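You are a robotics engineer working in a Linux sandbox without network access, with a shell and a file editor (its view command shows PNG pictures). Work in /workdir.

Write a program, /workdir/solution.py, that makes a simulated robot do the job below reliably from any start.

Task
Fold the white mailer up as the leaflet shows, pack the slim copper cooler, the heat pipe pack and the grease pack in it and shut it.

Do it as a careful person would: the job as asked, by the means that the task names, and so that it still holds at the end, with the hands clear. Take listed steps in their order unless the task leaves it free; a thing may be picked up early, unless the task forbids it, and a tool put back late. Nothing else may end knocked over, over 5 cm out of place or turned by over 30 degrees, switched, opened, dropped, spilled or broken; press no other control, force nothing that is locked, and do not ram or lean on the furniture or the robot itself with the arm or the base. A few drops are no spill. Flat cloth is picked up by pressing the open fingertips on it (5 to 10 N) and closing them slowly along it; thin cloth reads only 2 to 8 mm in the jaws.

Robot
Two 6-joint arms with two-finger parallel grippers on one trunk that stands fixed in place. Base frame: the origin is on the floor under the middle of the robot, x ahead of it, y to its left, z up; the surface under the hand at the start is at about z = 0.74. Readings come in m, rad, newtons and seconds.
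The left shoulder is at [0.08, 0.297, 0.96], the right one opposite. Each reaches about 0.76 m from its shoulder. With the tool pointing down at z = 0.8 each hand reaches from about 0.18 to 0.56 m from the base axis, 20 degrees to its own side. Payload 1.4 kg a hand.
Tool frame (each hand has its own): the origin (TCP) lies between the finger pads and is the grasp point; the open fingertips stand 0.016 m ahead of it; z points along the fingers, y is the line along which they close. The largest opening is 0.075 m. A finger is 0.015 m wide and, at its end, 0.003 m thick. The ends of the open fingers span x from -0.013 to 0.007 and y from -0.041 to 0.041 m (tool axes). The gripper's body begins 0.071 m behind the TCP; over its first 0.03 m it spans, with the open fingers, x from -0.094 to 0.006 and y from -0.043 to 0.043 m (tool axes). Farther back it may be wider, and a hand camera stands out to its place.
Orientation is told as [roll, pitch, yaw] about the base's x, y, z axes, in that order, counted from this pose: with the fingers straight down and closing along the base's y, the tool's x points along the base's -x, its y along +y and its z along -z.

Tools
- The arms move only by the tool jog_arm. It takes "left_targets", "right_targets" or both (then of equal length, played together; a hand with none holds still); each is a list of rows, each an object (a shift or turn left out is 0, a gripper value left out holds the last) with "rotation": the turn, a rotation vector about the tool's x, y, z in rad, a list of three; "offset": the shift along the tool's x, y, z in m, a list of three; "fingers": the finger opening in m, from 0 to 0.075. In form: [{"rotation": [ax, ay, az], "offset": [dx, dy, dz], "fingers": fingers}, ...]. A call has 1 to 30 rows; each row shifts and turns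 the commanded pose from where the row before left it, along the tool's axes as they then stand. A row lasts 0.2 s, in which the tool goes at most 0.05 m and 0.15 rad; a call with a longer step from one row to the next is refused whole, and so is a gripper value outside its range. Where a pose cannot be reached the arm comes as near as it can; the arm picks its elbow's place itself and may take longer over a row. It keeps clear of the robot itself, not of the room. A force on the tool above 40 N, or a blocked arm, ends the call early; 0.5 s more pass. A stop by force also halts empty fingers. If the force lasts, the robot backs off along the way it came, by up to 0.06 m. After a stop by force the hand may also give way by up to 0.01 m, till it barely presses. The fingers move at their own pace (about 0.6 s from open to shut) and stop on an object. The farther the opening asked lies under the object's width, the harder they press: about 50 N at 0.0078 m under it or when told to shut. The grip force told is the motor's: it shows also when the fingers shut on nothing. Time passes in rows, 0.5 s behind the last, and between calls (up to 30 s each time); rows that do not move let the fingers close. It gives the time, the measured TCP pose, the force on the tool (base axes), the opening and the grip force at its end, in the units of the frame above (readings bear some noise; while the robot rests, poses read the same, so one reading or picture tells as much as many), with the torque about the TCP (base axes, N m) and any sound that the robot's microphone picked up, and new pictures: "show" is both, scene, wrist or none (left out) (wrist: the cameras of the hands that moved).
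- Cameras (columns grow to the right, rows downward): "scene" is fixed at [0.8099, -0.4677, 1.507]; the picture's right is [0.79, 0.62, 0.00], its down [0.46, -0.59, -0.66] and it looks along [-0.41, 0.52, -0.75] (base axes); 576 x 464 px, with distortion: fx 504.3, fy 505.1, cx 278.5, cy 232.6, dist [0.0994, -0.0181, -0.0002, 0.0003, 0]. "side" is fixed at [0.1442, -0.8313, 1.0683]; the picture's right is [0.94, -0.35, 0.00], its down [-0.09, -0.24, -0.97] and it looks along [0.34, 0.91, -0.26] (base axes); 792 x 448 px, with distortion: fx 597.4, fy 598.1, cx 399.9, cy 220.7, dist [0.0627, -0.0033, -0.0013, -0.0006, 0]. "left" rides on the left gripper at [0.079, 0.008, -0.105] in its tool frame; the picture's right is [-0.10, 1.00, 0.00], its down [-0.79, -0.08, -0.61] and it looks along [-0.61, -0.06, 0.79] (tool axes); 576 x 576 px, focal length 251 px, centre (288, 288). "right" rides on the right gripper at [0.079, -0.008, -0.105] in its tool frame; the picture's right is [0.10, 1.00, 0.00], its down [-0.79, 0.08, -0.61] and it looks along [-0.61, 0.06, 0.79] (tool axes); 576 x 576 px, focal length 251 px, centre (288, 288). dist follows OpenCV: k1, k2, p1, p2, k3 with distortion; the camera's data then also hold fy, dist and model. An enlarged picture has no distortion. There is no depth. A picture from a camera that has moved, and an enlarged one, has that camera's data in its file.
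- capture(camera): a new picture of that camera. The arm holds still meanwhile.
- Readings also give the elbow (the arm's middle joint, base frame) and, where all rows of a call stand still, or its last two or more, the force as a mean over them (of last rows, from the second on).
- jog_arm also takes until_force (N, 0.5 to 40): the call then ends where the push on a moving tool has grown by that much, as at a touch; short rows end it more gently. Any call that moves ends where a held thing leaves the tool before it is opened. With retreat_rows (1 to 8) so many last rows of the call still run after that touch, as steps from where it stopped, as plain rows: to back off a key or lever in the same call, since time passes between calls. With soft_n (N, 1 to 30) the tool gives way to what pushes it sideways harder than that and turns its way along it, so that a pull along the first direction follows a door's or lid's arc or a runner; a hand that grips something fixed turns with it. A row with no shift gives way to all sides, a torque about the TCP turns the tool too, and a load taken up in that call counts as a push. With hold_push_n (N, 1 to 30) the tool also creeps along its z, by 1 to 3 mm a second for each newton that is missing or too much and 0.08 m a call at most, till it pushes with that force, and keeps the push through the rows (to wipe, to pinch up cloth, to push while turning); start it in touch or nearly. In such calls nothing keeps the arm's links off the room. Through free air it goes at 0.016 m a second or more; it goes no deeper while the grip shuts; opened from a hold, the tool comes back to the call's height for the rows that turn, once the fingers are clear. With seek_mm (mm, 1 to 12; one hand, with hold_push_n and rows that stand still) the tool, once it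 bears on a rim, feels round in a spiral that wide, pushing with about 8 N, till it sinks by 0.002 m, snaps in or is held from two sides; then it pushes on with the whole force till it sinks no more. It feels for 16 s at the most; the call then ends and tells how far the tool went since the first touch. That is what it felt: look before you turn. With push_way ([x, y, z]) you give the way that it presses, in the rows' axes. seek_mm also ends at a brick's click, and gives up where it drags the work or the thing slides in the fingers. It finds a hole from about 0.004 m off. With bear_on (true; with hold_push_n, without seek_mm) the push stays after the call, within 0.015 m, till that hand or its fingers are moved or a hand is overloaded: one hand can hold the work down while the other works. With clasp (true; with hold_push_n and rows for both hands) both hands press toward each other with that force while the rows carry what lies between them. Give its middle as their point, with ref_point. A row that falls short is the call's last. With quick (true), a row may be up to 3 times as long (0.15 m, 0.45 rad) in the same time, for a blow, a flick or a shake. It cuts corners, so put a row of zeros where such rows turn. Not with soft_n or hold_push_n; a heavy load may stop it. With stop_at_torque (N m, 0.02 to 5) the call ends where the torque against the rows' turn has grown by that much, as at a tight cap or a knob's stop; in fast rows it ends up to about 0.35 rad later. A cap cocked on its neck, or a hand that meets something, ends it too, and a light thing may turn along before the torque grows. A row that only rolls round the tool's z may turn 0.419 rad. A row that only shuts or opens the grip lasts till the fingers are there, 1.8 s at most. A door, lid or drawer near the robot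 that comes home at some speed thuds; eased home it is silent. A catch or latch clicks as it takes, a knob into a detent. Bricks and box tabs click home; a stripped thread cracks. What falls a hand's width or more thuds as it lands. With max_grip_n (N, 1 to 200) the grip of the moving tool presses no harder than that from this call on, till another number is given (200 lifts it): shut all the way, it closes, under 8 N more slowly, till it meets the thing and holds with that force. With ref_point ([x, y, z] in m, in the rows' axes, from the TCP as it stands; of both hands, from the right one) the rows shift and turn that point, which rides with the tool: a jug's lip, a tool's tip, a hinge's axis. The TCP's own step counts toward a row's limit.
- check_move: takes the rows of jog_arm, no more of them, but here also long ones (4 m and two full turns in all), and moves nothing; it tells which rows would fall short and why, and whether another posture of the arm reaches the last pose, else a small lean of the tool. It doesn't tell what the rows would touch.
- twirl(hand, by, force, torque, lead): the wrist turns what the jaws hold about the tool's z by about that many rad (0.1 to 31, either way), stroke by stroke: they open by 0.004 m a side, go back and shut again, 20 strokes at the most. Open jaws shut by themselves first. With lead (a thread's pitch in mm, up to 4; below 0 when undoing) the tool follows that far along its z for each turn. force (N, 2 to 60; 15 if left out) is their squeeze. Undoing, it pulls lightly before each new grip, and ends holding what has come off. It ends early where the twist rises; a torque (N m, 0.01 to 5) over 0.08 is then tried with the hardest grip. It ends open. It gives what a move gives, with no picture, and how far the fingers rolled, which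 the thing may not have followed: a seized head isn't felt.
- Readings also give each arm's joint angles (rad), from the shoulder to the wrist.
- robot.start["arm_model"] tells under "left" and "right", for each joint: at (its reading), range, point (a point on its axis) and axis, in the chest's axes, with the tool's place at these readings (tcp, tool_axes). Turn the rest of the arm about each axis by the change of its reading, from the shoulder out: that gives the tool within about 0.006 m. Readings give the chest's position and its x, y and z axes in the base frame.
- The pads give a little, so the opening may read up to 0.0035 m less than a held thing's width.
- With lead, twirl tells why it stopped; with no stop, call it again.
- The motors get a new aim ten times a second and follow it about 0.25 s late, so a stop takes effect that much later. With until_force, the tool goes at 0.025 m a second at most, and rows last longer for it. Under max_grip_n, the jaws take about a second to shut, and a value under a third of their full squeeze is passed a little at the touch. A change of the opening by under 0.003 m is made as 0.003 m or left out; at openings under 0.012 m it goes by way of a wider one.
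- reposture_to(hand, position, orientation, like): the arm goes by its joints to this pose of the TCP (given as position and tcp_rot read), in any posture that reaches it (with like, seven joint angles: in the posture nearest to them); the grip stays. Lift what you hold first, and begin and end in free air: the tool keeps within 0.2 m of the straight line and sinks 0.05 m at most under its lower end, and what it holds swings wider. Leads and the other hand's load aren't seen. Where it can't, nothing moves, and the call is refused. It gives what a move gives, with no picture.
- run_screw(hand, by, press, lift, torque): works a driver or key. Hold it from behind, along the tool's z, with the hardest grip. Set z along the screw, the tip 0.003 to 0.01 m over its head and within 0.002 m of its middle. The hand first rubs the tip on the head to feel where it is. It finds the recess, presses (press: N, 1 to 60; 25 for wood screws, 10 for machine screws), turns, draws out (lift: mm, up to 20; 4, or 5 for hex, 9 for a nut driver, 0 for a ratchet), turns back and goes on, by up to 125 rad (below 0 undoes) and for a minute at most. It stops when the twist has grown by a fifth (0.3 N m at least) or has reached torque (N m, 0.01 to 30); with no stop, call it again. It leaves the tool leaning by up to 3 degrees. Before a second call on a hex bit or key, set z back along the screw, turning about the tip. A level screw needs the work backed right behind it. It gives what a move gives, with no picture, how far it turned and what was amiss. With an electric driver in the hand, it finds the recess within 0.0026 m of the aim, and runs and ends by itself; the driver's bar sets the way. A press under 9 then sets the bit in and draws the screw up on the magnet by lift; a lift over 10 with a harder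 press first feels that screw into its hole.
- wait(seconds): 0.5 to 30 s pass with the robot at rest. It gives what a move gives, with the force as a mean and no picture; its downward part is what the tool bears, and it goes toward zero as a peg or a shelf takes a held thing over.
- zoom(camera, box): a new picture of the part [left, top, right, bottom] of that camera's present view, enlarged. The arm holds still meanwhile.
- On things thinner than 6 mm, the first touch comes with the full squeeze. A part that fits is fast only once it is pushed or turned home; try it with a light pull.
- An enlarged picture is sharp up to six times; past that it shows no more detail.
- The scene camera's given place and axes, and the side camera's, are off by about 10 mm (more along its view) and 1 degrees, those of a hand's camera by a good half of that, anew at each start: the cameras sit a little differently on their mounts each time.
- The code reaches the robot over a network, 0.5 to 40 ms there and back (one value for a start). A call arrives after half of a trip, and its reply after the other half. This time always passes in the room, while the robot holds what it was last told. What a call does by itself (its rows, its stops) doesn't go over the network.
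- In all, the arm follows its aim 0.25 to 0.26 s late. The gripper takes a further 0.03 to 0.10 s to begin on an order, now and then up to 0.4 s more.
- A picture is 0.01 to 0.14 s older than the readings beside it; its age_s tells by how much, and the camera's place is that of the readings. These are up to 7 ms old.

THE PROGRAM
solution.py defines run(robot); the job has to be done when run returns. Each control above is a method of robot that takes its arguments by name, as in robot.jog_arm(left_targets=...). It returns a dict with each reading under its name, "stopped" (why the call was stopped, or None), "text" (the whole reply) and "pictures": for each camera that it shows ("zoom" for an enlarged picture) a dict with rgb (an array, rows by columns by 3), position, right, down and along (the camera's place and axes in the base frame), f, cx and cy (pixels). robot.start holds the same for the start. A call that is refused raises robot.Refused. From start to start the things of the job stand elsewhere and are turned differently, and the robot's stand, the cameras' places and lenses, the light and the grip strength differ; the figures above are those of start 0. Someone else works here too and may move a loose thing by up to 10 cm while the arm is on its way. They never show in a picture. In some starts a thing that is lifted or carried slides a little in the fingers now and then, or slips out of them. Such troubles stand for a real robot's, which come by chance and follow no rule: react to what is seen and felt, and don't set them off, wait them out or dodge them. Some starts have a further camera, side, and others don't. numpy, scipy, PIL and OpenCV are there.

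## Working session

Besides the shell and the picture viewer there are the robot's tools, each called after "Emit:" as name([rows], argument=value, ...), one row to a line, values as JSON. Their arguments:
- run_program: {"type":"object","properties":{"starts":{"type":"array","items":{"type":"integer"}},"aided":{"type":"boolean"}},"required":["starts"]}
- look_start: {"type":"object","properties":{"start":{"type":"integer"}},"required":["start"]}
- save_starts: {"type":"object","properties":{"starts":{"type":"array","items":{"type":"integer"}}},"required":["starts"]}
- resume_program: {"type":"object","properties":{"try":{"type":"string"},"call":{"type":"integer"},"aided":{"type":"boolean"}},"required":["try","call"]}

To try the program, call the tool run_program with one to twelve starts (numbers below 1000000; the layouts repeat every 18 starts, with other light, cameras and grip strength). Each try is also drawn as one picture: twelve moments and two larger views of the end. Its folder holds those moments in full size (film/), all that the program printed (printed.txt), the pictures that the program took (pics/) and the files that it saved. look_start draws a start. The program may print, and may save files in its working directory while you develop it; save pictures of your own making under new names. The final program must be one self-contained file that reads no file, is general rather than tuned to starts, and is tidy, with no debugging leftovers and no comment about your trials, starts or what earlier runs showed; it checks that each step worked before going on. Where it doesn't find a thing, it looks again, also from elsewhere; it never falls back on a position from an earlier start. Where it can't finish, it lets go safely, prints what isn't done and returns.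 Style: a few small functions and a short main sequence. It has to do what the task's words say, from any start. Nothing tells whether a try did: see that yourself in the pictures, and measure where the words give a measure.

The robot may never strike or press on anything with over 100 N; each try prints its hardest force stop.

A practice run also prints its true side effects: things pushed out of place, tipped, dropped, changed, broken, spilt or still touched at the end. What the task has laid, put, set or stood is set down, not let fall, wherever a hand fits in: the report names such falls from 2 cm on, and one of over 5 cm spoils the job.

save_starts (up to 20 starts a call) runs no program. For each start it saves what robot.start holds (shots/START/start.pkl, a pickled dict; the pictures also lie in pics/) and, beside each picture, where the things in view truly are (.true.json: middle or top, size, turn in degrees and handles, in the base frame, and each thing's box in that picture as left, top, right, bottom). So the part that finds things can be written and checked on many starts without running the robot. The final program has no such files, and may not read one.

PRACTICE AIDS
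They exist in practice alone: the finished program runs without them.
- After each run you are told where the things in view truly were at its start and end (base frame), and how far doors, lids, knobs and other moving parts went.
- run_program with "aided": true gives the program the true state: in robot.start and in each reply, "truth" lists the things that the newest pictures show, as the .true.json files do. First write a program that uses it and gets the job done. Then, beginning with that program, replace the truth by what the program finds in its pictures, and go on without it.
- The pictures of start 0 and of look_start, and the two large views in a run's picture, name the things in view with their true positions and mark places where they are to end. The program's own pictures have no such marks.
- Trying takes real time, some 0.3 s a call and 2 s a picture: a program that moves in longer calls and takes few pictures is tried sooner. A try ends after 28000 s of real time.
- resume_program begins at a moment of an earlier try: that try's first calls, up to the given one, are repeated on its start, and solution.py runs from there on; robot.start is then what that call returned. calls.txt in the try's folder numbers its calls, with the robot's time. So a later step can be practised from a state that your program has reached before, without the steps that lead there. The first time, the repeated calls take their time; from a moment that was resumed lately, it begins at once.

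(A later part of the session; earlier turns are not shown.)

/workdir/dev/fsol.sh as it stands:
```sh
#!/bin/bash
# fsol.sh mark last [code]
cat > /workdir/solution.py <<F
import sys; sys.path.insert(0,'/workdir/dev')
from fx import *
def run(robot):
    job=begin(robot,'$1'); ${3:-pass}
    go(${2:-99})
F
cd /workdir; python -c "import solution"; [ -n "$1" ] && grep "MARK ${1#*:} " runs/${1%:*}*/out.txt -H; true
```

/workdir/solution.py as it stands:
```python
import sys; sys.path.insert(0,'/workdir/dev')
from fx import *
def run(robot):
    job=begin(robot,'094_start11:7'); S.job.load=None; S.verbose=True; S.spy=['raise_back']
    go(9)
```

```bash
cd /workdir/dev; cat ../runs/095_start11/out.txt | cut -c1-200 | tail -90; cat fx.py
```

```text
     L [-90.  85.  76.] e [ 0.4  0.1 -2.2] F [5. 7. 0.] w 26.5 raise_back_wall:1326>
  >> e01  | [  6. 337.   1.] raise_back_wall:1326>
     L [-90.  92.  31.] e [-1.1 -0.3 -1.1] F [ 2.  3. -0.] w 26.5 raise_back_wall:1327>
  >> e02  | [  6. 337.   1.] raise_back_wall:1327>
     L [-90.  92.  31.] e [-2.3 -0.4 -2.4] F [1. 0. 5.] w 2.2 pinch:1299>
  >> e03 be-=90 | [  7. 337.   1.] pinch:1299>
     L [-90.  74.  44.] e [-0.9 -4.4 -3.1] F [3. 5. 4.] w 2.2 raise_back_wall:1335>
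  >> e04 B=27 | [  7. 334.   1.] raise_back_wall:1335>
     R [90. 66. 87.] e [0.  0.8 0.2] F [ 3. -5.  1.] w 25.7 raise_back_wall:1326>
  >> e05  | [  7. 334.   1.] raise_back_wall:1326>
     R [90. 73. 43.] e [-0.8 -0.3 -0.3] F [-1.  0.  2.] w 25.7 raise_back_wall:1327>
  >> e06  | [  7. 334.   1.] raise_back_wall:1327>
     R [90. 73. 43.] e [ 0.9  0.2 -1.1] F [-0. -3.  4.] w 2.2 pinch:1299>
  >> e07 be+=90 | [  7. 334.   1.] pinch:1299>
     L [-90.  44.  84.] e [ 2.1 -1.  -0.2] F [ 3.  6. -2.] w 26.2 raise_back_wall:1334>
     R [90. 73. 43.] e [ 1.2 -0.4 -1.5] F [-2.  1.  9.] w 2.2 raise_back_wall:1334>
  >> e08  | [  7. 334.   1.] raise_back_wall:1334>
     R [90. 48. 45.] e [ 0.6 -2.9 -1.3] F [-2.  4.  5.] w 2.2 raise_back_wall:1335>
  >> e09 B=59 | [  7. 334.   0.] raise_back_wall:1335>
     L [-90.  36.  87.] e [ 0.8 -0.7  2.2] F [-5. -7. -1.] w 26.2 raise_back_wall:1326>
  >> e10  | [  7. 334.   0.] raise_back_wall:1326>
     L [-90.  48.  44.] e [-0.  -0.6 -0.3] F [ 4.  4. -0.] w 26.2 raise_back_wall:1327>
  >> e11  | [  7. 334.   0.] raise_back_wall:1327>
     L [-90.  48.  44.] e [ 0.6 -1.5 -1. ] F [-1. -2.  5.] w 2.2 pinch:1299>
  >> e12  | [  7. 334.   0.] pinch:1299>
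     R [90. 48. 45.] e [ 1.4 -4.8 -1.3] F [ 5. -7.  6.] w 2.2 raise_back_wall:1331>
     L [-90.  48.  44.] e [-1.  -6.1 -1.1] F [-5. -9.  3.] w 2.2 raise_back_wall:1331>
  >> e13  | [  4. 361.   0.] raise_back_wall:1331>
     R [90. 48. 45.] e [ 1.7 -3.3 -0.7] F [ 4. -5.  4.] w 2.2 raise_back_wall:1331>
     L [-90.  48.  44.] e [-1.2 -3.7 -0.6] F [-3. -8.  3.] w 2.2 raise_back_wall:1331>
  >> e14  | [  4. 362.   0.] raise_back_wall:1331>
     R [90. 16. 83.] e [-0.1 -0.2 -0.3] F [-3.  6. -2.] w 26.2 raise_back_wall:1334>
     L [-90.  48.  44.] e [-1.  -5.3 -1.2] F [0. 1. 8.] w 2.2 raise_back_wall:1334>
  >> e15  | [  3. 362.   0.] raise_back_wall:1334>
     L [-90.  31.  36.] e [-0.1 -5.3 -0.4] F [0. 2. 3.] w 2.2 raise_back_wall:1335>
  >> e16 B=84 | [  4. 362.   0.] raise_back_wall:1335>
     L [-90.  31.  36.] e [-1.3 -6.5 -2.8] F [-2. -4. 17.] w 2.2 raise_back_wall:1338>
  >> e17  | [  4. 363.   0.] raise_back_wall:1338>
     R [ 90. 387. 105.] e [-3.2  1.1  1.9] F [ 0.  2. -3.] w 26.2 rise:814>
 n18 t=792 inspect at [  0.7 366.3  -0.3] err [-3.3  3.3 -0.3]  c=99
     R [250.  -8.  10.] e [-0.6 -0.6 -0.7] F [-2. -2. -3.] w 0.0 roll:1394>
     R [228.  -8.   4.] e [-2.1 -4.5 -0.1] F [ 4.  4. -6.] w 0.0 roll:1395>
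     R [ 76.  -8. 124.] e [-0.4 -4.  -1.7] F [3. 1. 5.] w 69.9 roll:1396>
     R [72. -8. 52.] e [-2.8  0.6  3.2] F [ 2. -1. -1.] w 27.8 roll:1398>
     R [64. -8. 11.] e [-1.6  5.4  2.3] F [ 5. -4.  3.] w 30.0 roll:1399>
     R [90. -8. 10.] e [-1.8  5.9  3.3] F [-5.  4. -3.] w 8.4 seat:1377>
     R [90. -8. 10.] e [-1.8  5.9  3.3] F [-5.  3. -2.] w 9.2 seat:1378>
   SOUND click, click <fold_side:1434 work_at:1155 action:1428 seat:1380>
   STOP stopped in row 7 (right hand): the force on the tool passed its limit at 40 N (the readings are from after the stop); the commanded pose is now the me <fold_side:1434 work_at:1155 action:1428 
   TROUBLE ('stopped in row 7 (right hand): the force on the tool passed its limit at 40 N (the readings are from after the stop); the commanded pose is now the measured one',) <fold_side:1434 work_at
     R [ 90. -43.  88.] e [ 0.4  1.5 -0.5] F [-0.  2. -5.] w 26.2 seat:1382>
     R [ 87 -20  85] e [ 0.8 -0.7 -1.5] F [-0. -1. -5.] w 0.0 seat:1384>
     R [ 87 -20  72] e [ 6.  -9.1 -4.5] F [-1. -2. 24.] w 0.0 seat:1386>
     R [ 87 -20  90] e [ 2.8 -1.4 -1.6] F [-0. -1. -4.] w 0.0 seat:1387>
     L [-92. -25.  95.] e [ 0.6 -0.2 -0. ] F [ 4.  5. -2.] w 26.2 let_go:1314>
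     R [ 91. 344. 105.] e [ 1.3 -2.2 -1.6] F [-0.  0. -5.] w 0.0 rise:814>
 n19 t=840 inspect at [ -2.4 368.   -1.3] err [-3.4  3.   0.7] be-=93/92 fe+=90/90 i+=99/90 o+=90/89 t+=80/90 c=93
--- MARK 8 call 847 t 840 F 24 cpu 8 (fold the back wall and the right side)
     R [90. -8. 25.] e [ 2.8 -5.5 -4.3] F [ 4. -6.  3.] w 28.6 straddle:1406>
     R [90. -8. 25.] e [ 2.2 -5.3 -5.1] F [-2. -2. 13.] w 8.6 steady_for:1415>
 n20 t=859 inspect at [ -3.1 369.3  -0.7] err [-4.1  4.3  0.3] F=88/88 i+=100/90 t+=81/90 c=84
     L [-250.   -8.   10.] e [ 1.1 -1.3 -2.5] F [-1.  4. -3.] w 0.0 roll:1394>
     L [-228.   -8.    4.] e [ 1.4 -4.   0.1] F [-4.  4. -5.] w 0.0 roll:1395>
     L [-76.  -8. 124.] e [ 1.8 -6.2 -2.7] F [-3.  0.  4.] w 69.7 roll:1396>
     L [-72.  -8.  52.] e [ 2.3 -1.8  3.1] F [-2. -1.  1.] w 28.1 roll:1398>
     L [-64.  -8.  11.] e [0.6 3.6 2.2] F [-7. -4.  4.] w 29.7 roll:1399>
     L [-90.  -8.  10.] e [0.7 4.7 3.2] F [ 4.  5. -2.] w 8.4 seat:1377>
     L [-90.  -8.  10.] e [1.3 4.3 3.2] F [ 3.  4. -2.] w 9.2 seat:1378>
   SOUND click, click <fold_side:1434 work_at:1155 action:1428 seat:1380>
     L [-90.  -8.   6.] e [-0.5  1.5 -3. ] F [-1.  0. 16.] w 9.5 seat:1380>
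     L [-90. -43.  88.] e [ 0.6  0.2 -0.8] F [ 1.  3. -4.] w 26.5 seat:1382>
     L [-87 -20  85] e [ 0.6  0.2 -0.5] F [-2. -2. -4.] w 0.0 seat:1384>
     L [-87 -20  72] e [-3.7 -6.6 -4. ] F [ 1.  0. 23.] w 0.0 seat:1386>
     L [-87 -20  90] e [-1.7 -1.6 -2.3] F [ 0. -0. -4.] w 0.0 seat:1387>
     R [ 94. -48.  99.] e [ 2.5  0.1 -0.7] F [ 1.  1. -4.] w 25.7 let_go:1314>
     L [-93. 348. 105.] e [-1.6 -1.5 -3.4] F [ 0.  0. -4.] w 0.0 rise:814>
 n21 t=911 inspect at [ -0.3 369.6  -0.8] err [-3.3  4.6  0.2] be-=90/89 i+=99/90 i-=91/91 o-=90/89 t+=81/89 t-=88/91 c=90
--- MARK 9 call 912 t 911 F 23 cpu 12 (fold the left side)
DONE
"""dev harness round final.py: logs, marks, truth for printing only"""
import sys,pickle,os,glob,traceback,time
import numpy as np, cv2
import final as F
from final import *
from PIL import Image
np.set_printoptions(precision=1,suppress=True,linewidth=200)
TN={'front wall':'front','back wall':'back','lid':'lid','tuck flap':'flap'}
for w,s in(('right',1),('left',-1)):
    for a,b in(('front ear','front ear'),('back ear','back ear'),('outer wall','outer'),('wall top','top'),('inner wall','inner'),('lid wing','wing')): TN[w+' '+a]=(b,s)
def sh(k): return k[0].upper()+(k[1] if k=='flap' else '') if isinstance(k,str) else ''.join(w[0] for w in k[0].split())+'+-'[k[1]<0]
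def true_place(T,name='white mailer'):
    m=[t for t in T if t['name']==name]
    return np.array([-m[0]['centre'][1]*1e3,m[0]['centre'][0]*1e3,wrapped(np.radians(m[0]['yaw']+90))]) if m else None
def true_angles(T): return {TN[t['name'][13:]]:t['now'] for t in T if 'now' in t and t['name'][13:] in TN}
class S: k=0; shown={}; counts=None; job=None; pics=[]; truth=[]; spy=None; clock=0; save=True; verbose=False; force=0
def say(*a): print(*a); sys.stdout.flush()
class Proxy:
    def __init__(s,r,n): s.r=r; s.n=n; s.start=r.start; s.Refused=r.Refused
    def __getattr__(s,k):
        f=getattr(s.r,k)
        def g(**a):
            s.n+=1; r=f(**a)
            if k=='capture':
                arm=[x for x in S.job.arms.items() if x[1].name==a['camera']]
                if arm: S.pics.append((arm[0][0],arm[0][1].joints,r['pictures'][a['camera']])); S.truth+=r.get('truth',[])
            if 'clock' in r:
                S.clock=r['clock']; S.force=max(S.force,*[np.linalg.norm(r[n+'_ft_force']) for n in('left','right')]); S.reply=r
            if r.get('heard'): say('   SOUND',r['heard'],where())
            if r.get('stopped'): say('   STOP',r['stopped'][:150],where(),r['left_ft_force'],r['right_ft_force'])
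            return r
        return g
def where(): return '<'+' '.join(f'{f.name}:{f.lineno}' for f in traceback.extract_stack() if f.filename.endswith('final.py') and f.name not in('send','play','move','swing','track','wait'))+'>'
def dump(label):
    j=S.job; S.k+=1
    if S.save: pickle.dump(([(h,q,dict(p,rgb=cv2.imencode('.jpg',p['rgb'],[1,97,cv2.IMWRITE_JPEG_SAMPLING_FACTOR,cv2.IMWRITE_JPEG_SAMPLING_FACTOR_444])[1])) for h,q,p in S.pics],{h:a.error.copy() for h,a in j.arms.items()},j.mailer,j.table,S.truth,S.before),open(f'n{S.k:02d}_{label}.pkl','wb'))
def state():
    j=S.job; A=true_angles(S.truth); p=true_place(S.truth); m=j.mailer
    if p is None: A={n:m[n] for n in NAMES[1:]}
    out=f'at {m.place*[1,1,57.3]} '+(f'err {np.r_[(m.place-p)[:2],57.3*wrapped(m.place[2]-p[2])]} ' if p is not None else '')
    out+=' '.join(f'{sh(k)}={v:.0f}/{m[k]:.0f}' for k,v in sorted(A.items(),key=lambda kv:sh(kv[0])) if abs(v-S.shown.get(k,0))>2.5 or abs(v-m[k])>8); S.shown={**S.shown,**{k:v for k,v in A.items() if abs(v-S.shown.get(k,0))>2.5}}
    return out
def logged(name,show):
    f=getattr(F,name)
    def g(*a,**k):
        import copy; S.pics=[]; S.truth=[]; S.before=copy.deepcopy(S.job.mailer)
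        try: return f(*a,**k)
        finally: dump(name); say(f' n{S.k:02d} t={S.clock:.0f} {name}',show(*a,**k))
    setattr(F,name,g)
def patch():
    fit0,find0,init0,tour0,locate0=F.fit,F.find_item,F.Trouble.__init__,F.Job.tour,F.locate
    def fit(*a,**k): S.counts=fit0(*a,**k); return S.counts
    def find(item,views,*a,**k):
        r=find0(item,views,*a,**k); p=true_place(S.truth[::-1],item.name)
        say(f'   find {item.name[:6]} v{len(views)} s={r[0]:.2f}',r[1]*[1,1,57.3],'' if p is None else f'err {np.r_[(r[1]-p)[:2],28.65*wrapped(2*(r[1][2]-p[2]))]}')
        if len(views)==1: S.pics=S.pics[-1:]; S.before=None; dump('find'); S.pics=[]; S.truth=[]
        return r
    def init(s,*a): init0(s,*a); say('   TROUBLE',str(a)[:200],where())
    def locate(m,views,*a):
        locate0(m,views,*a)
        if len(views)==2 and 'slide_into' in where() and 'inspect' not in where(): say('   slid',state(),S.counts); S.truth=[]; S.pics=[]
    F.fit,F.find_item,F.Trouble.__init__,F.locate=fit,find,init,locate
    logged('inspect',lambda *a,**k:f'{state()} c={S.counts.mean():.0f}')
    logged('survey',lambda j:f'{state()} c={np.median(S.counts):.0f} edge {j.table and j.table.edge}')
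    fa0=F.is_packed
    def packed(job,item,floor):
        f=F.from_above
        def g(*a): r=f(*a); say('   tint area',round(4*r.sum())); return r
        F.from_above=g
        try: return fa0(job,item,floor)
        finally: F.from_above=f
    F.is_packed=packed
    move0=F.Hands.move
    def move(s,poses,*a,**k):
        move0(s,poses,*a,**k)
        if S.verbose:
            for h,p in poses.items():
                arm=s.arms[h]; p=p[-1]; say('    ','LR'[h>0],np.round(p.point),'e',s.here(h,p.finger).point-p.point,'F',(s.heading().T@FROM_BASE@S.reply[arm.name+'_ft_force']).round(),'w %.1f'%arm.width,where().split()[-1])
        if S.spy and any(w in where() for w in S.spy): spy()
    F.Hands.move=move
def project(c,P):
    d=P-c['position']; x,y=d@c['right']/(d@c['along']),d@c['down']/(d@c['along']); return c['cx']+c['f']*x,c['cy']+c['f']*y
def spy(pt=np.array([0,10,70]),half=150,cam=None):
    j=S.job; cam=cam or getattr(S,'cam','side'); cam=cam if cam in S.start['pictures'] else 'scene'; S.k+=1; c=S.start['pictures'][cam]; H,W=c['rgb'].shape[:2]
    P=((posed(pt,j.mailer.place)+740*UP)/1e3)@FROM_BASE; u,v=project(c,P); k=c['f']*half/1e3/((P-c['position'])@c['along'])
    r=j.robot.zoom(camera=cam,box=[int(max(0,u-k)),int(max(0,v-k)),int(min(W,u+k)),int(min(H,v+k))]); Image.fromarray(r['pictures']['zoom']['rgb']).save(f'e{S.k:02d}.png')
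    T=r.get('truth',[]); A=true_angles(T); p=true_place(T); ch={k:v for k,v in A.items() if abs(v-S.shown.get(k,0))>1.5}
    say(f'  >> e{S.k:02d}',' '.join(f'{sh(k)}={v:.0f}' for k,v in sorted(ch.items(),key=lambda kv:sh(kv[0]))),'|',p*[1,1,57.3] if p is not None else '',where().split()[-1]); S.shown={**S.shown,**ch}
def mark(n):
    j=S.job; r,items=j.robot,j.items; j.robot=None; j.items={k.name:v for k,v in items.items()}
    pickle.dump((j,r.n,S.start,S.shown),open(f'mark_{n}.pkl','wb')); j.robot,j.items=r,items
    say(f'--- MARK {n} call {r.n} t {S.clock:.0f} F {S.force:.0f} cpu {time.process_time():.0f} ({F.STEPS[n][0]})'); S.force=0
def begin(robot,at=None):
    sys.stdout=open('out.txt','w'); patch(); first=0
    if at:
        run,n=at.split(':'); j,calls,S.start,S.shown=pickle.load(open(glob.glob(f"/workdir/runs/{run}/mark_{n}.pkl" if "start" in run else f"/workdir/runs/{run}*/mark_{n}.pkl")[0],'rb'))
        j.robot=Proxy(robot,calls); j.items={it:j.items[it.name] for it in ITEMS if it.name in j.items}; first=int(n)+1
    else: S.start=dict(robot.start); j=Job(Proxy(robot,0))
    pickle.dump(S.start,open('start.pkl','wb')); S.job=j; S.first=first; return j
def go(last=99):
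    for n,(name,f,*a) in list(enumerate(F.STEPS))[S.first:last+1]:
        try: f(S.job,*a)
        except Exception as e:
            say('FAILED',name,repr(e)[:200],[f"{f.name}:{f.lineno}" for f in traceback.extract_tb(e.__traceback__)][1:]); return
        mark(n)
    say('DONE')
def load(path):
    start=pickle.load(open(os.path.dirname(path)+'/start.pkl','rb')); L,err,m,table,T,before=pickle.load(open(path,'rb')); arms={1:Arm('right',start),-1:Arm('left',start)}; views=[]
    for h,q,pic in L: arms[h].joints=q; arms[h].error[:]=err[h]; views.append(View(arms[h],dict(pic,rgb=cv2.imdecode(pic['rgb'],1))))
    return m,views,table,T,before
def draw(views,m=None,name='/workdir/pics/m.png',cols=4,w=400):
    T=[]
    for v in views:
        im=np.clip(v.rgb*.85,0,255).astype('u1').copy()
        if m:
            for p in v.pixels(m.folded(EDGE_POINT+1.5*UP,EDGE_PANEL)):
                if abs(p).max()<2000: cv2.circle(im,tuple(np.round(p).astype(int).tolist()),1,(255,0,0),-1)
        T.append(cv2.resize(im,(w,w),interpolation=cv2.INTER_AREA))
    cols=min(cols,len(T)); T+=[T[0]*0]*(-len(T)%cols); Image.fromarray(np.vstack([np.hstack(T[i:i+cols]) for i in range(0,len(T),cols)])).save(name)
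```

```bash
cd /workdir/dev; ./fsol.sh "" 99 "pass"; cat ../solution.py; cat su.py
```

```text
import sys; sys.path.insert(0,'/workdir/dev')
from fx import *
def run(robot):
    job=begin(robot,''); pass
    go(99)
import sys,glob,re
for d in sorted(sum([glob.glob(f'/workdir/runs/{p}*') for p in sys.argv[1:]],[])):
    L=open(d+'/out.txt').read().split('\n'); out=[]; T=0; seg=[]; cs=[]; sl=0; ar=[]
    usual={1:2,2:2,5:2}
    for l in L:
        l=re.sub(r'\s+',' ',l).replace('[ ','[').replace(' ]',']').replace('; the commanded pose is now the measured one','').strip()
        if 'slid' in l: sl+=1
        if 'tint area' in l: ar.append(l.split()[-1])
        if re.search('TROUBLE|FAILED|DONE',l) or 'STOP' in l and 'left the tool' in l or 'SOUND' in l and 'click, click' not in l: out.append('  '+(l if len(l)<200 else l[:110]+'..'+l[-80:]))
        if ' inspect ' in l:
            seg.append(l); cs.append(int(l.split('c=')[-1])); last=l
            bad=[m for m in re.findall(r'(\S+)=(-?\d+)/(-?\d+)',l) if abs(int(m[1])-int(m[2]))>7 and m[0][0] not in 'it']
            if bad: out.append(f'  {l[:4]} off {bad}')
        if l.startswith('find'): seg.append(l)
        if 'MARK' in l:
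            k=int(l.split()[2]); Fo=int(l.split(' F ')[1].split()[0]); ins=[x for x in seg if 'inspect' in x]; fi=[x for x in seg if 'find' in x]
            if k and (len(ins)>(2 if k in(1,2,5,8,9) else 1) or len(fi)>2): out+=['    '+x[:130] for x in seg]
            if Fo>27: out.append(f'  mark {k} F {Fo}')
            if k==0: out.append(f'  strokes {sl} finds {len(fi)} t {l.split(" t ")[1].split()[0]} '+[re.sub(r"\s+"," ",x) for x in L if 'survey' in x][-1][18:])
            seg=[]; T=l.split(' t ')[1].split()[0]
    A={}
    for l in L:
        if 'MARK 15' in l: break
        A.update({m[0]:m[1] for m in re.findall(r'(w[+-]|L|Fl)=(-?\d+)/',l)})
    print(d.split('/')[-1],'t',T if 'T' in dir() else '','cmin',min(cs or [0]),'tint',*ar,A); print('\n'.join(out+['    '+x[:130] for x in seg])); 
    if cs: print('  last',last[:110])
```

Emit:
run_program(starts=[11,9,12,7,3,4], aided=true)

```text
start 11: the program ran to its end; ended at 1315 s after 1284 calls; force stops 0; side effects: none; picture: runs/096_start11/film.png
truly, at the start (base frame, m): white mailer middle [0.394, 0.074, 0.741], turned 95.0 degrees; slim copper cooler middle [0.273, 0.38, 0.748], turned -28.0 degrees; white mailer inside top [0.39, 0.074, 0.743], turned 95.0 degrees; heat pipe pack middle [0.391, -0.262, 0.748], turned 59.0 degrees; grease pack middle [0.455, 0.414, 0.748], turned 38.0 degrees; white mailer right wall top middle [0.38, 0.238, 0.741], turned to 0.0 degrees (shut 90.0, open 0.0); white mailer right back ear middle [0.295, 0.181, 0.741], turned to 0.0 degrees (shut 90.0, open 0.0); white mailer left back ear middle [0.315, -0.048, 0.741], turned to 0.0 degrees (shut 90.0, open 0.0); white mailer left lid wing middle [0.224, -0.048, 0.741], turned to 0.0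 degrees (shut 90.0, open 0.0); white mailer right outer wall middle [0.383, 0.201, 0.741], turned to -0.0 degrees (shut 90.0, open 0.0); white mailer right inner wall middle [0.377, 0.275, 0.741], turned to 0.0 degrees (shut 90.0, open 0.0); white mailer back wall middle [0.303, 0.066, 0.741], turned to -0.0 degrees (shut 90.0, open 0.0); white mailer lid middle [0.215, 0.059, 0.741], turned to -0.0 degrees (shut 90.0, open 0.0); white mailer right lid wing middle [0.206, 0.166, 0.741], turned to 0.0 degrees (shut 90.0, open 0.0); white mailer left outer wall middle [0.405, -0.053, 0.741], turned to -0.0 degrees (shut 90.0, open 0.0); white mailer right front ear middle [0.473, 0.196, 0.741], turned to -0.0 degrees (shut 90.0, open 0.0)
truly, at the end (base frame, m): white mailer middle [0.362, -0.008, 0.741], turned -92.0 degrees; slim copper cooler middle [0.357, -0.009, 0.751], turned -92.0 degrees; white mailer inside top [0.366, -0.008, 0.743], turned -92.0 degrees; heat pipe pack middle [0.349, -0.008, 0.767], turned 89.0 degrees; grease pack middle [0.35, -0.01, 0.783], turned -92.0 degrees; white mailer right wall top middle [0.359, -0.098, 0.809], turned to 93.3 degrees (shut 90.0, open 0.0); white mailer left wall top middle [0.365, 0.082, 0.809], turned to 93.0 degrees (shut 90.0, open 0.0); white mailer right lid wing middle [0.361, -0.09, 0.782], turned to 90.4 degrees (shut 90.0, open 0.0); white mailer right front ear middle [0.328, -0.097, 0.774], turned to 89.5 degrees (shut 90.0, open 0.0); white mailer left front ear middle [0.333, 0.083, 0.774], turned to 89.5 degrees (shut 90.0, open 0.0); white mailer right outer wall middle [0.359, -0.102, 0.776], turned to 89.6 degrees (shut 90.0, open 0.0); white mailer left lid wing middle [0.367, 0.073, 0.782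], turned to 91.0 degrees (shut 90.0, open 0.0); white mailer right inner wall middle [0.359, -0.094, 0.776], turned to 86.1 degrees (shut 90.0, open 0.0); white mailer left outer wall middle [0.365, 0.085, 0.776], turned to 89.6 degrees (shut 90.0, open 0.0); white mailer left inner wall middle [0.365, 0.078, 0.776], turned to 86.4 degrees (shut 90.0, open 0.0); white mailer lid middle [0.363, -0.008, 0.807], turned to 91.5 degrees (shut 90.0, open 0.0)
truly, parts that move: white mailer right wall top turns from 90 (shut) to 0 (open) degrees: 0 at the start, -0.1 to 96.3 on the way, 93.3 at the end; white mailer right back ear turns from 90 (shut) to 0 (open) degrees: 0 at the start, 0 to 159 on the way, 89.5 at the end; white mailer left back ear turns from 90 (shut) to 0 (open) degrees: 0 at the start, 0 to 159.6 on the way, 89.5 at the end; white mailer left lid wing turns from 90 (shut) to 0 (open) degrees: 0 at the start, -2.9 to 155.5 on the way, 91 at the end; white mailer right outer wall turns from 90 (shut) to 0 (open) degrees: -0 at the start, -0 to 90.4 on the way, 89.6 at the end; white mailer right inner wall turns from 90 (shut) to 0 (open) degrees: 0 at the start, 0 to 110 on the way, 86.1 at the end; white mailer back wall turns from 90 (shut) to 0 (open) degrees: -0 at the start, -0 to 90.9 on the way, 90.9 at the end; white mailer lid turns from 90 (shut) to 0 (open) degrees: -0 at the start, -70.8 to 91.5 on the way, 91.5 at the end

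start 9: the program ran to its end; ended at 1226 s after 1196 calls; force stops 0; side effects: none; picture: runs/096_start9/film.png
truly, at the start (base frame, m): white mailer middle [0.435, 0.132, 0.741], turned 150.0 degrees; slim copper cooler middle [0.475, 0.448, 0.748], turned -98.0 degrees; white mailer inside top [0.433, 0.128, 0.743], turned 150.0 degrees; heat pipe pack middle [0.307, -0.225, 0.748], turned 76.0 degrees; grease pack middle [0.294, 0.363, 0.748], turned 178.0 degrees; white mailer right lid wing middle [0.252, 0.031, 0.741], turned to 0.0 degrees (shut 90.0, open 0.0); white mailer lid middle [0.345, -0.023, 0.741], turned to -0.0 degrees (shut 90.0, open 0.0); white mailer tuck flap middle [0.302, -0.097, 0.741], turned to -0.0 degrees (shut 90.0, open 0.0); white mailer right back ear middle [0.291, 0.113, 0.741], turned to 0.0 degrees (shut 90.0, open 0.0); white mailer back wall middle [0.39, 0.054, 0.741], turned to -0.0 degrees (shut 90.0, open 0.0); white mailer right front ear middle [0.381, 0.267, 0.741], turned to -0.0 degrees (shut 90.0, open 0.0); white mailer right inner wall middle [0.261, 0.233, 0.741], turned to 0.0 degrees (shut 90.0, open 0.0); white mailer right wall top middle [0.293, 0.215, 0.741], turned to 0.0 degrees (shut 90.0, open 0.0); white mailer left lid wing middle [0.438, -0.077, 0.741], turned to 0.0 degrees (shut 90.0, open 0.0); white mailer right outer wall middle [0.325, 0.196, 0.741], turned to -0.0 degrees (shut 90.0, open 0.0); white mailer left back ear middle [0.49, -0.003, 0.741], turned to 0.0 degrees (shut 90.0, open 0.0)
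truly, at the end (base frame, m): white mailer middle [0.358, 0.003, 0.741], turned -95.0 degrees; slim copper cooler middle [0.354, 0.007, 0.751], turned 85.0 degrees; white mailer inside top [0.362, 0.003, 0.743], turned -95.0 degrees; heat pipe pack middle [0.345, 0.004, 0.767], turned 86.0 degrees; grease pack middle [0.347, 0.008, 0.783], turned 85.0 degrees; white mailer left wall top middle [0.365, 0.093, 0.809], turned to 93.7 degrees (shut 90.0, open 0.0); white mailer right wall top middle [0.35, -0.087, 0.809], turned to 92.9 degrees (shut 90.0, open 0.0); white mailer left front ear middle [0.333, 0.096, 0.774], turned to 89.5 degrees (shut 90.0, open 0.0); white mailer left lid wing middle [0.366, 0.084, 0.782], turned to 92.3 degrees (shut 90.0, open 0.0); white mailer right lid wing middle [0.352, -0.079, 0.782], turned to 89.1 degrees (shut 90.0, open 0.0); white mailer left outer wall middle [0.365, 0.096, 0.776], turned to 89.6 degrees (shut 90.0, open 0.0); white mailer right front ear middle [0.318, -0.084, 0.774], turned to 89.5 degrees (shut 90.0, open 0.0); white mailer right outer wall middle [0.35, -0.09, 0.776], turned to 89.6 degrees (shut 90.0, open 0.0); white mailer left inner wall middle [0.365, 0.089, 0.776], turned to 85.7 degrees (shut 90.0, open 0.0); white mailer right inner wall middle [0.35, -0.083, 0.776], turned to 86.5 degrees (shut 90.0, open 0.0); white mailer lid middle [0.358, 0.003, 0.807], turned to 91.5 degrees (shut 90.0, open 0.0)
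truly, parts that move: white mailer right lid wing turns from 90 (shut) to 0 (open) degrees: 0 at the start, 0 to 151.8 on the way, 89.1 at the end; white mailer lid turns from 90 (shut) to 0 (open) degrees: -0 at the start, -69.1 to 91.5 on the way, 91.5 at the end; white mailer tuck flap turns from 90 (shut) to 0 (open) degrees: -0 at the start, -21.3 to 119 on the way, 88.1 at the end; white mailer right back ear turns from 90 (shut) to 0 (open) degrees: 0 at the start, 0 to 158.4 on the way, 89.5 at the end; white mailer back wall turns from 90 (shut) to 0 (open) degrees: -0 at the start, -0.3 to 90.9 on the way, 90.9 at the end; white mailer right front ear turns from 90 (shut) to 0 (open) degrees: -0 at the start, -67.2 to 151.7 on the way, 89.5 at the end; white mailer right inner wall turns from 90 (shut) to 0 (open) degrees: 0 at the start, 0 to 110.9 on the way, 86.5 at the end; white mailer right wall top turns from 90 (shut) to 0 (open) degrees: 0 at the start, -0.1 to 94.2 on the way, 92.9 at the end

start 12: the program ran to its end; ended at 515 s after 512 calls; force stops 0; side effects: none; picture: runs/096_start12/film.png
truly, at the start (base frame, m): white mailer middle [0.473, -0.092, 0.741], turned 5.0 degrees; slim copper cooler middle [0.35, 0.232, 0.748], turned 120.0 degrees; white mailer inside top [0.473, -0.088, 0.743], turned 5.0 degrees; heat pipe pack middle [0.487, -0.336, 0.748], turned 19.0 degrees; grease pack middle [0.586, 0.291, 0.748], turned -166.0 degrees; white mailer left wall top middle [0.309, -0.106, 0.741], turned to -0.0 degrees (shut 90.0, open 0.0); white mailer left outer wall middle [0.346, -0.103, 0.741], turned to -0.0 degrees (shut 90.0, open 0.0); white mailer left inner wall middle [0.272, -0.109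, 0.741], turned to -0.0 degrees (shut 90.0, open 0.0); white mailer left lid wing middle [0.352, 0.078, 0.741], turned to 0.0 degrees (shut 90.0, open 0.0); white mailer left front ear middle [0.366, -0.19, 0.741], turned to -0.0 degrees (shut 90.0, open 0.0); white mailer left back ear middle [0.351, -0.013, 0.741], turned to 0.0 degrees (shut 90.0, open 0.0); white mailer lid middle [0.459, 0.087, 0.741], turned to -0.0 degrees (shut 90.0, open 0.0); white mailer tuck flap middle [0.452, 0.172, 0.741], turned to -0.0 degrees (shut 90.0, open 0.0); white mailer front wall middle [0.48, -0.182, 0.741], turned to 0.0 degrees (shut 90.0, open 0.0); white mailer back wall middle [0.466, -0.002, 0.741], turned to -0.0 degrees (shut 90.0, open 0.0); white mailer right lid wing middle [0.565, 0.095, 0.741], turned to 0.0 degrees (shut 90.0, open 0.0)
truly, at the end (base frame, m): white mailer middle [0.353, 0.001, 0.742], turned -90.0 degrees; slim copper cooler middle [0.423, 0.396, 0.748], turned 180.0 degrees; white mailer inside top [0.357, 0.0, 0.743], turned -90.0 degrees; heat pipe pack middle [0.487, -0.336, 0.748], turned 19.0 degrees; grease pack middle [0.586, 0.291, 0.748], turned -166.0 degrees; white mailer left inner wall middle [0.354, 0.202, 0.742], turned to 0.1 degrees (shut 90.0, open 0.0); white mailer right inner wall middle [0.351, -0.201, 0.742], turned to 0.0 degrees (shut 90.0, open 0.0); white mailer left wall top middle [0.354, 0.165, 0.742], turned to -0.1 degrees (shut 90.0, open 0.0); white mailer right wall top middle [0.351, -0.164, 0.742], turned to -0.0 degrees (shut 90.0, open 0.0); white mailer left outer wall middle [0.354, 0.128, 0.742], turned to 0.0 degrees (shut 90.0, open 0.0); white mailer right outer wall middle [0.352, -0.127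, 0.742], turned to 0.0 degrees (shut 90.0, open 0.0); white mailer left front ear middle [0.264, 0.116, 0.742], turned to 0.1 degrees (shut 90.0, open 0.0); white mailer right front ear middle [0.262, -0.114, 0.742], turned to 0.0 degrees (shut 90.0, open 0.0); white mailer right back ear middle [0.441, -0.089, 0.767], turned to 92.6 degrees (shut 90.0, open 0.0); white mailer left back ear middle [0.443, 0.115, 0.744], turned to 5.2 degrees (shut 90.0, open 0.0); white mailer front wall middle [0.262, 0.001, 0.742], turned to 0.0 degrees (shut 90.0, open 0.0)
truly, parts that move: white mailer left wall top turns from 90 (shut) to 0 (open) degrees: -0 at the start, -0.1 to -0 on the way, -0.1 at the end; white mailer left outer wall turns from 90 (shut) to 0 (open) degrees: -0 at the start, -0 to -0 on the way, 0 at the end; white mailer left inner wall turns from 90 (shut) to 0 (open) degrees: -0 at the start, -0 to 0.1 on the way, 0.1 at the end; white mailer left lid wing turns from 90 (shut) to 0 (open) degrees: 0 at the start, 0 to 0 on the way, 0 at the end; white mailer left front ear turns from 90 (shut) to 0 (open) degrees: -0 at the start, -0 to 0.1 on the way, 0.1 at the end; white mailer left back ear turns from 90 (shut) to 0 (open) degrees: 0 at the start, 0 to 5.3 on the way, 5.2 at the end; white mailer lid turns from 90 (shut) to 0 (open) degrees: -0 at the start, -0 to -0 on the way, -0 at the end; white mailer tuck flap turns from 90 (shut) to 0 (open) degrees: -0 at the start, -0 to -0 on the way, -0 at the end

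start 7: the program ran to its end; ended at 1154 s after 1168 calls; force stops 0; side effects: none; picture: runs/096_start7/film.png
truly, at the start (base frame, m): white mailer middle [0.42, -0.009, 0.741], turned -144.0 degrees; slim copper cooler middle [0.383, 0.181, 0.748], turned 0.0 degrees; white mailer inside top [0.423, -0.012, 0.743], turned -144.0 degrees; heat pipe pack middle [0.46, -0.437, 0.748], turned -154.0 degrees; grease pack middle [0.464, 0.262, 0.748], turned -36.0 degrees; white mailer right wall top middle [0.287, -0.106, 0.741], turned to 0.0 degrees (shut 90.0, open 0.0); white mailer right outer wall middle [0.317, -0.084, 0.741], turned to -0.0 degrees (shut 90.0, open 0.0); white mailer right inner wall middle [0.257, -0.127, 0.741], turned to 0.0 degrees (shut 90.0, open 0.0); white mailer right back ear middle [0.379, -0.149, 0.741], turned to 0.0 degrees (shut 90.0, open 0.0); white mailer front wall middle [0.367, 0.064, 0.741], turned to 0.0 degrees (shut 90.0, open 0.0); white mailer right front ear middle [0.275, -0.004, 0.741], turned to -0.0 degrees (shut 90.0, open 0.0); white mailer right lid wing middle [0.438, -0.217, 0.741], turned to 0.0 degrees (shut 90.0, open 0.0); white mailer back wall middle [0.473, -0.083, 0.741], turned to -0.0 degrees (shut 90.0, open 0.0); white mailer left front ear middle [0.461, 0.131, 0.741], turned to -0.0 degrees (shut 90.0, open 0.0); white mailer lid middle [0.525, -0.155, 0.741], turned to -0.0 degrees (shut 90.0, open 0.0); white mailer left outer wall middle [0.524, 0.066, 0.741], turned to -0.0 degrees (shut 90.0, open 0.0)
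truly, at the end (base frame, m): white mailer middle [0.348, 0.008, 0.741], turned -88.0 degrees; slim copper cooler middle [0.342, 0.001, 0.751], turned -89.0 degrees; white mailer inside top [0.352, 0.008, 0.743], turned -88.0 degrees; heat pipe pack middle [0.338, 0.006, 0.767], turned -88.0 degrees; grease pack middle [0.33, 0.006, 0.783], turned -87.0 degrees; white mailer right wall top middle [0.352, -0.082, 0.809], turned to 92.9 degrees (shut 90.0, open 0.0); white mailer left wall top middle [0.345, 0.098, 0.809], turned to 93.0 degrees (shut 90.0, open 0.0); white mailer right lid wing middle [0.353, -0.075, 0.782], turned to 89.1 degrees (shut 90.0, open 0.0); white mailer right front ear middle [0.32, -0.083, 0.774], turned to 89.5 degrees (shut 90.0, open 0.0); white mailer right outer wall middle [0.352, -0.086, 0.776], turned to 89.6 degrees (shut 90.0, open 0.0); white mailer left lid wing middle [0.347, 0.089, 0.782], turned to 90.7 degrees (shut 90.0, open 0.0); white mailer right inner wall middle [0.352, -0.079, 0.776], turned to 86.5 degrees (shut 90.0, open 0.0); white mailer left front ear middle [0.313, 0.097, 0.774], turned to 89.5 degrees (shut 90.0, open 0.0); white mailer left outer wall middle [0.345, 0.101, 0.776], turned to 89.6 degrees (shut 90.0, open 0.0); white mailer left inner wall middle [0.345, 0.094, 0.776], turned to 86.4 degrees (shut 90.0, open 0.0); white mailer right back ear middle [0.382, -0.081, 0.774], turned to 89.5 degrees (shut 90.0, open 0.0)
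truly, parts that move: white mailer right wall top turns from 90 (shut) to 0 (open) degrees: 0 at the start, -0.1 to 96.5 on the way, 92.9 at the end; white mailer right outer wall turns from 90 (shut) to 0 (open) degrees: -0 at the start, -0 to 90.5 on the way, 89.6 at the end; white mailer right inner wall turns from 90 (shut) to 0 (open) degrees: 0 at the start, 0 to 110.5 on the way, 86.5 at the end; white mailer right back ear turns from 90 (shut) to 0 (open) degrees: 0 at the start, 0 to 159.2 on the way, 89.5 at the end; white mailer front wall turns from 90 (shut) to 0 (open) degrees: 0 at the start, 0 to 158.8 on the way, 89.4 at the end; white mailer right front ear turns from 90 (shut) to 0 (open) degrees: -0 at the start, -70.3 to 150.8 on the way, 89.5 at the end; white mailer right lid wing turns from 90 (shut) to 0 (open) degrees: 0 at the start, 0 to 152.6 on the way, 89.1 at the end; white mailer back wall turns from 90 (shut) to 0 (open) degrees: -0 at the start, -0.8 to 90.9 on the way, 90.9 at the end

start 3: the program ran to its end; ended at 1250 s after 1254 calls; force stops 0; side effects: none; picture: runs/096_start3/film.png
truly, at the start (base frame, m): white mailer middle [0.456, -0.01, 0.741], turned -116.0 degrees; slim copper cooler middle [0.63, 0.434, 0.748], turned 148.0 degrees; white mailer inside top [0.46, -0.012, 0.743], turned -116.0 degrees; heat pipe pack middle [0.641, -0.262, 0.748], turned -97.0 degrees; grease pack middle [0.441, 0.235, 0.748], turned -49.0 degrees; white mailer right front ear middle [0.326, -0.075, 0.741], turned to -0.0 degrees (shut 90.0, open 0.0); white mailer right outer wall middle [0.401, -0.125, 0.741], turned to -0.0 degrees (shut 90.0, open 0.0); white mailer right wall top middle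 [0.384, -0.158, 0.741], turned to 0.0 degrees (shut 90.0, open 0.0); white mailer right inner wall middle [0.368, -0.191, 0.741], turned to 0.0 degrees (shut 90.0, open 0.0); white mailer front wall middle [0.375, 0.029, 0.741], turned to 0.0 degrees (shut 90.0, open 0.0); white mailer right back ear middle [0.486, -0.153, 0.741], turned to 0.0 degrees (shut 90.0, open 0.0); white mailer left front ear middle [0.427, 0.132, 0.741], turned to -0.0 degrees (shut 90.0, open 0.0); white mailer back wall middle [0.538, -0.05, 0.741], turned to -0.0 degrees (shut 90.0, open 0.0); white mailer right lid wing middle [0.571, -0.185, 0.741], turned to 0.0 degrees (shut 90.0, open 0.0); white mailer left outer wall middle [0.512, 0.105, 0.741], turned to -0.0 degrees (shut 90.0, open 0.0); white mailer left wall top middle [0.528, 0.138, 0.741], turned to 0.0 degrees (shut 90.0, open 0.0)
truly, at the end (base frame, m): white mailer middle [0.391, 0.0, 0.741], turned -88.0 degrees; slim copper cooler middle [0.386, 0.003, 0.751], turned 91.0 degrees; white mailer inside top [0.395, 0.0, 0.743], turned -88.0 degrees; heat pipe pack middle [0.388, -0.003, 0.767], turned -88.0 degrees; grease pack middle [0.38, 0.004, 0.783], turned -88.0 degrees; white mailer left wall top middle [0.387, 0.09, 0.809], turned to 92.9 degrees (shut 90.0, open 0.0); white mailer right wall top middle [0.395, -0.09, 0.809], turned to 93.2 degrees (shut 90.0, open 0.0); white mailer right front ear middle [0.363, -0.091, 0.774], turned to 89.5 degrees (shut 90.0, open 0.0); white mailer left front ear middle [0.356, 0.089, 0.774], turned to 89.5 degrees (shut 90.0, open 0.0); white mailer left lid wing middle [0.389, 0.082, 0.782], turned to 90.0 degrees (shut 90.0, open 0.0); white mailer right lid wing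 middle [0.396, -0.081, 0.782], turned to 91.3 degrees (shut 90.0, open 0.0); white mailer left outer wall middle [0.387, 0.094, 0.776], turned to 89.6 degrees (shut 90.0, open 0.0); white mailer right outer wall middle [0.395, -0.093, 0.776], turned to 89.6 degrees (shut 90.0, open 0.0); white mailer left inner wall middle [0.388, 0.086, 0.776], turned to 86.5 degrees (shut 90.0, open 0.0); white mailer right inner wall middle [0.394, -0.086, 0.776], turned to 86.2 degrees (shut 90.0, open 0.0); white mailer lid middle [0.392, 0.0, 0.807], turned to 91.5 degrees (shut 90.0, open 0.0)
truly, parts that move: white mailer right front ear turns from 90 (shut) to 0 (open) degrees: -0 at the start, -70.9 to 150.5 on the way, 89.5 at the end; white mailer right outer wall turns from 90 (shut) to 0 (open) degrees: -0 at the start, -0 to 90.4 on the way, 89.6 at the end; white mailer right wall top turns from 90 (shut) to 0 (open) degrees: 0 at the start, -0.2 to 94.3 on the way, 93.2 at the end; white mailer right inner wall turns from 90 (shut) to 0 (open) degrees: 0 at the start, 0 to 111 on the way, 86.2 at the end; white mailer front wall turns from 90 (shut) to 0 (open) degrees: 0 at the start, -0.1 to 159 on the way, 89.4 at the end; white mailer right back ear turns from 90 (shut) to 0 (open) degrees: 0 at the start, 0 to 157.7 on the way, 89.5 at the end; white mailer left front ear turns from 90 (shut) to 0 (open) degrees: -0 at the start, -70.9 to 152.4 on the way, 89.5 at the end; white mailer back wall turns from 90 (shut) to 0 (open) degrees: -0 at the start, -0.4 to 90.4 on the way, 89.5 at the end

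start 4: the program ran to its end; ended at 1147 s after 1147 calls; force stops 0; side effects: none; picture: runs/096_start4/film.png
truly, at the start (base frame, m): white mailer middle [0.359, 0.013, 0.741], turned -90.0 degrees; slim copper cooler middle [0.464, 0.322, 0.748], turned 128.0 degrees; white mailer inside top [0.363, 0.013, 0.743], turned -90.0 degrees; heat pipe pack middle [0.448, -0.297, 0.748], turned -32.0 degrees; grease pack middle [0.633, 0.233, 0.748], turned -173.0 degrees; white mailer right outer wall middle [0.358, -0.115, 0.741], turned to -0.0 degrees (shut 90.0, open 0.0); white mailer right front ear middle [0.269, -0.101, 0.741], turned to -0.0 degrees (shut 90.0, open 0.0); white mailer right wall top middle [0.358, -0.152, 0.741], turned to 0.0 degrees (shut 90.0, open 0.0); white mailer right inner wall middle [0.358, -0.189, 0.741], turned to 0.0 degrees (shut 90.0, open 0.0); white mailer right back ear middle [0.448, -0.103, 0.741], turned to 0.0 degrees (shut 90.0, open 0.0); white mailer front wall middle [0.269, 0.014, 0.741], turned to 0.0 degrees (shut 90.0, open 0.0); white mailer back wall middle [0.45, 0.012, 0.741], turned to -0.0 degrees (shut 90.0, open 0.0); white mailer right lid wing middle [0.538, -0.096, 0.741], turned to 0.0 degrees (shut 90.0, open 0.0); white mailer left front ear middle [0.271, 0.129, 0.741], turned to -0.0 degrees (shut 90.0, open 0.0); white mailer lid middle [0.539, 0.011, 0.741], turned to -0.0 degrees (shut 90.0, open 0.0); white mailer left outer wall middle [0.361, 0.14, 0.741], turned to -0.0 degrees (shut 90.0, open 0.0)
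truly, at the end (base frame, m): white mailer middle [0.369, 0.011, 0.741], turned -89.0 degrees; slim copper cooler middle [0.364, 0.014, 0.751], turned 92.0 degrees; white mailer inside top [0.373, 0.011, 0.743], turned -89.0 degrees; heat pipe pack middle [0.359, 0.01, 0.767], turned 91.0 degrees; grease pack middle [0.354, 0.026, 0.783], turned 90.0 degrees; white mailer left wall top middle [0.366, 0.101, 0.809], turned to 93.7 degrees (shut 90.0, open 0.0); white mailer right wall top middle [0.371, -0.08, 0.809], turned to 92.9 degrees (shut 90.0, open 0.0); white mailer left lid wing middle [0.368, 0.093, 0.782], turned to 89.1 degrees (shut 90.0, open 0.0); white mailer left front ear middle [0.335, 0.1, 0.774], turned to 89.5 degrees (shut 90.0, open 0.0); white mailer left outer wall middle [0.366, 0.104, 0.776], turned to 89.6 degrees (shut 90.0, open 0.0); white mailer left inner wall middle [0.366, 0.097, 0.776], turned to 85.7 degrees (shut 90.0, open 0.0); white mailer right lid wing middle [0.372, -0.071, 0.782], turned to 90.1 degrees (shut 90.0, open 0.0); white mailer right front ear middle [0.339, -0.08, 0.774], turned to 89.5 degrees (shut 90.0, open 0.0); white mailer right outer wall middle [0.371, -0.083, 0.776], turned to 89.6 degrees (shut 90.0, open 0.0); white mailer right inner wall middle [0.371, -0.076, 0.776], turned to 86.5 degrees (shut 90.0, open 0.0); white mailer lid middle [0.369, 0.011, 0.807], turned to 91.5 degrees (shut 90.0, open 0.0)
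truly, parts that move: white mailer right outer wall turns from 90 (shut) to 0 (open) degrees: -0 at the start, -0 to 91.1 on the way, 89.6 at the end; white mailer right front ear turns from 90 (shut) to 0 (open) degrees: -0 at the start, -45.9 to 152 on the way, 89.5 at the end; white mailer right wall top turns from 90 (shut) to 0 (open) degrees: 0 at the start, -0.2 to 94 on the way, 92.9 at the end; white mailer right inner wall turns from 90 (shut) to 0 (open) degrees: 0 at the start, 0 to 111.1 on the way, 86.5 at the end; white mailer right back ear turns from 90 (shut) to 0 (open) degrees: 0 at the start, 0 to 156.4 on the way, 89.5 at the end; white mailer front wall turns from 90 (shut) to 0 (open) degrees: 0 at the start, 0 to 151.6 on the way, 89.4 at the end; white mailer back wall turns from 90 (shut) to 0 (open) degrees: -0 at the start, -1.3 to 90.9 on the way, 90.9 at the end; white mailer right lid wing turns from 90 (shut) to 0 (open) degrees: 0 at the start, 0 to 154.6 on the way, 90.1 at the end
```

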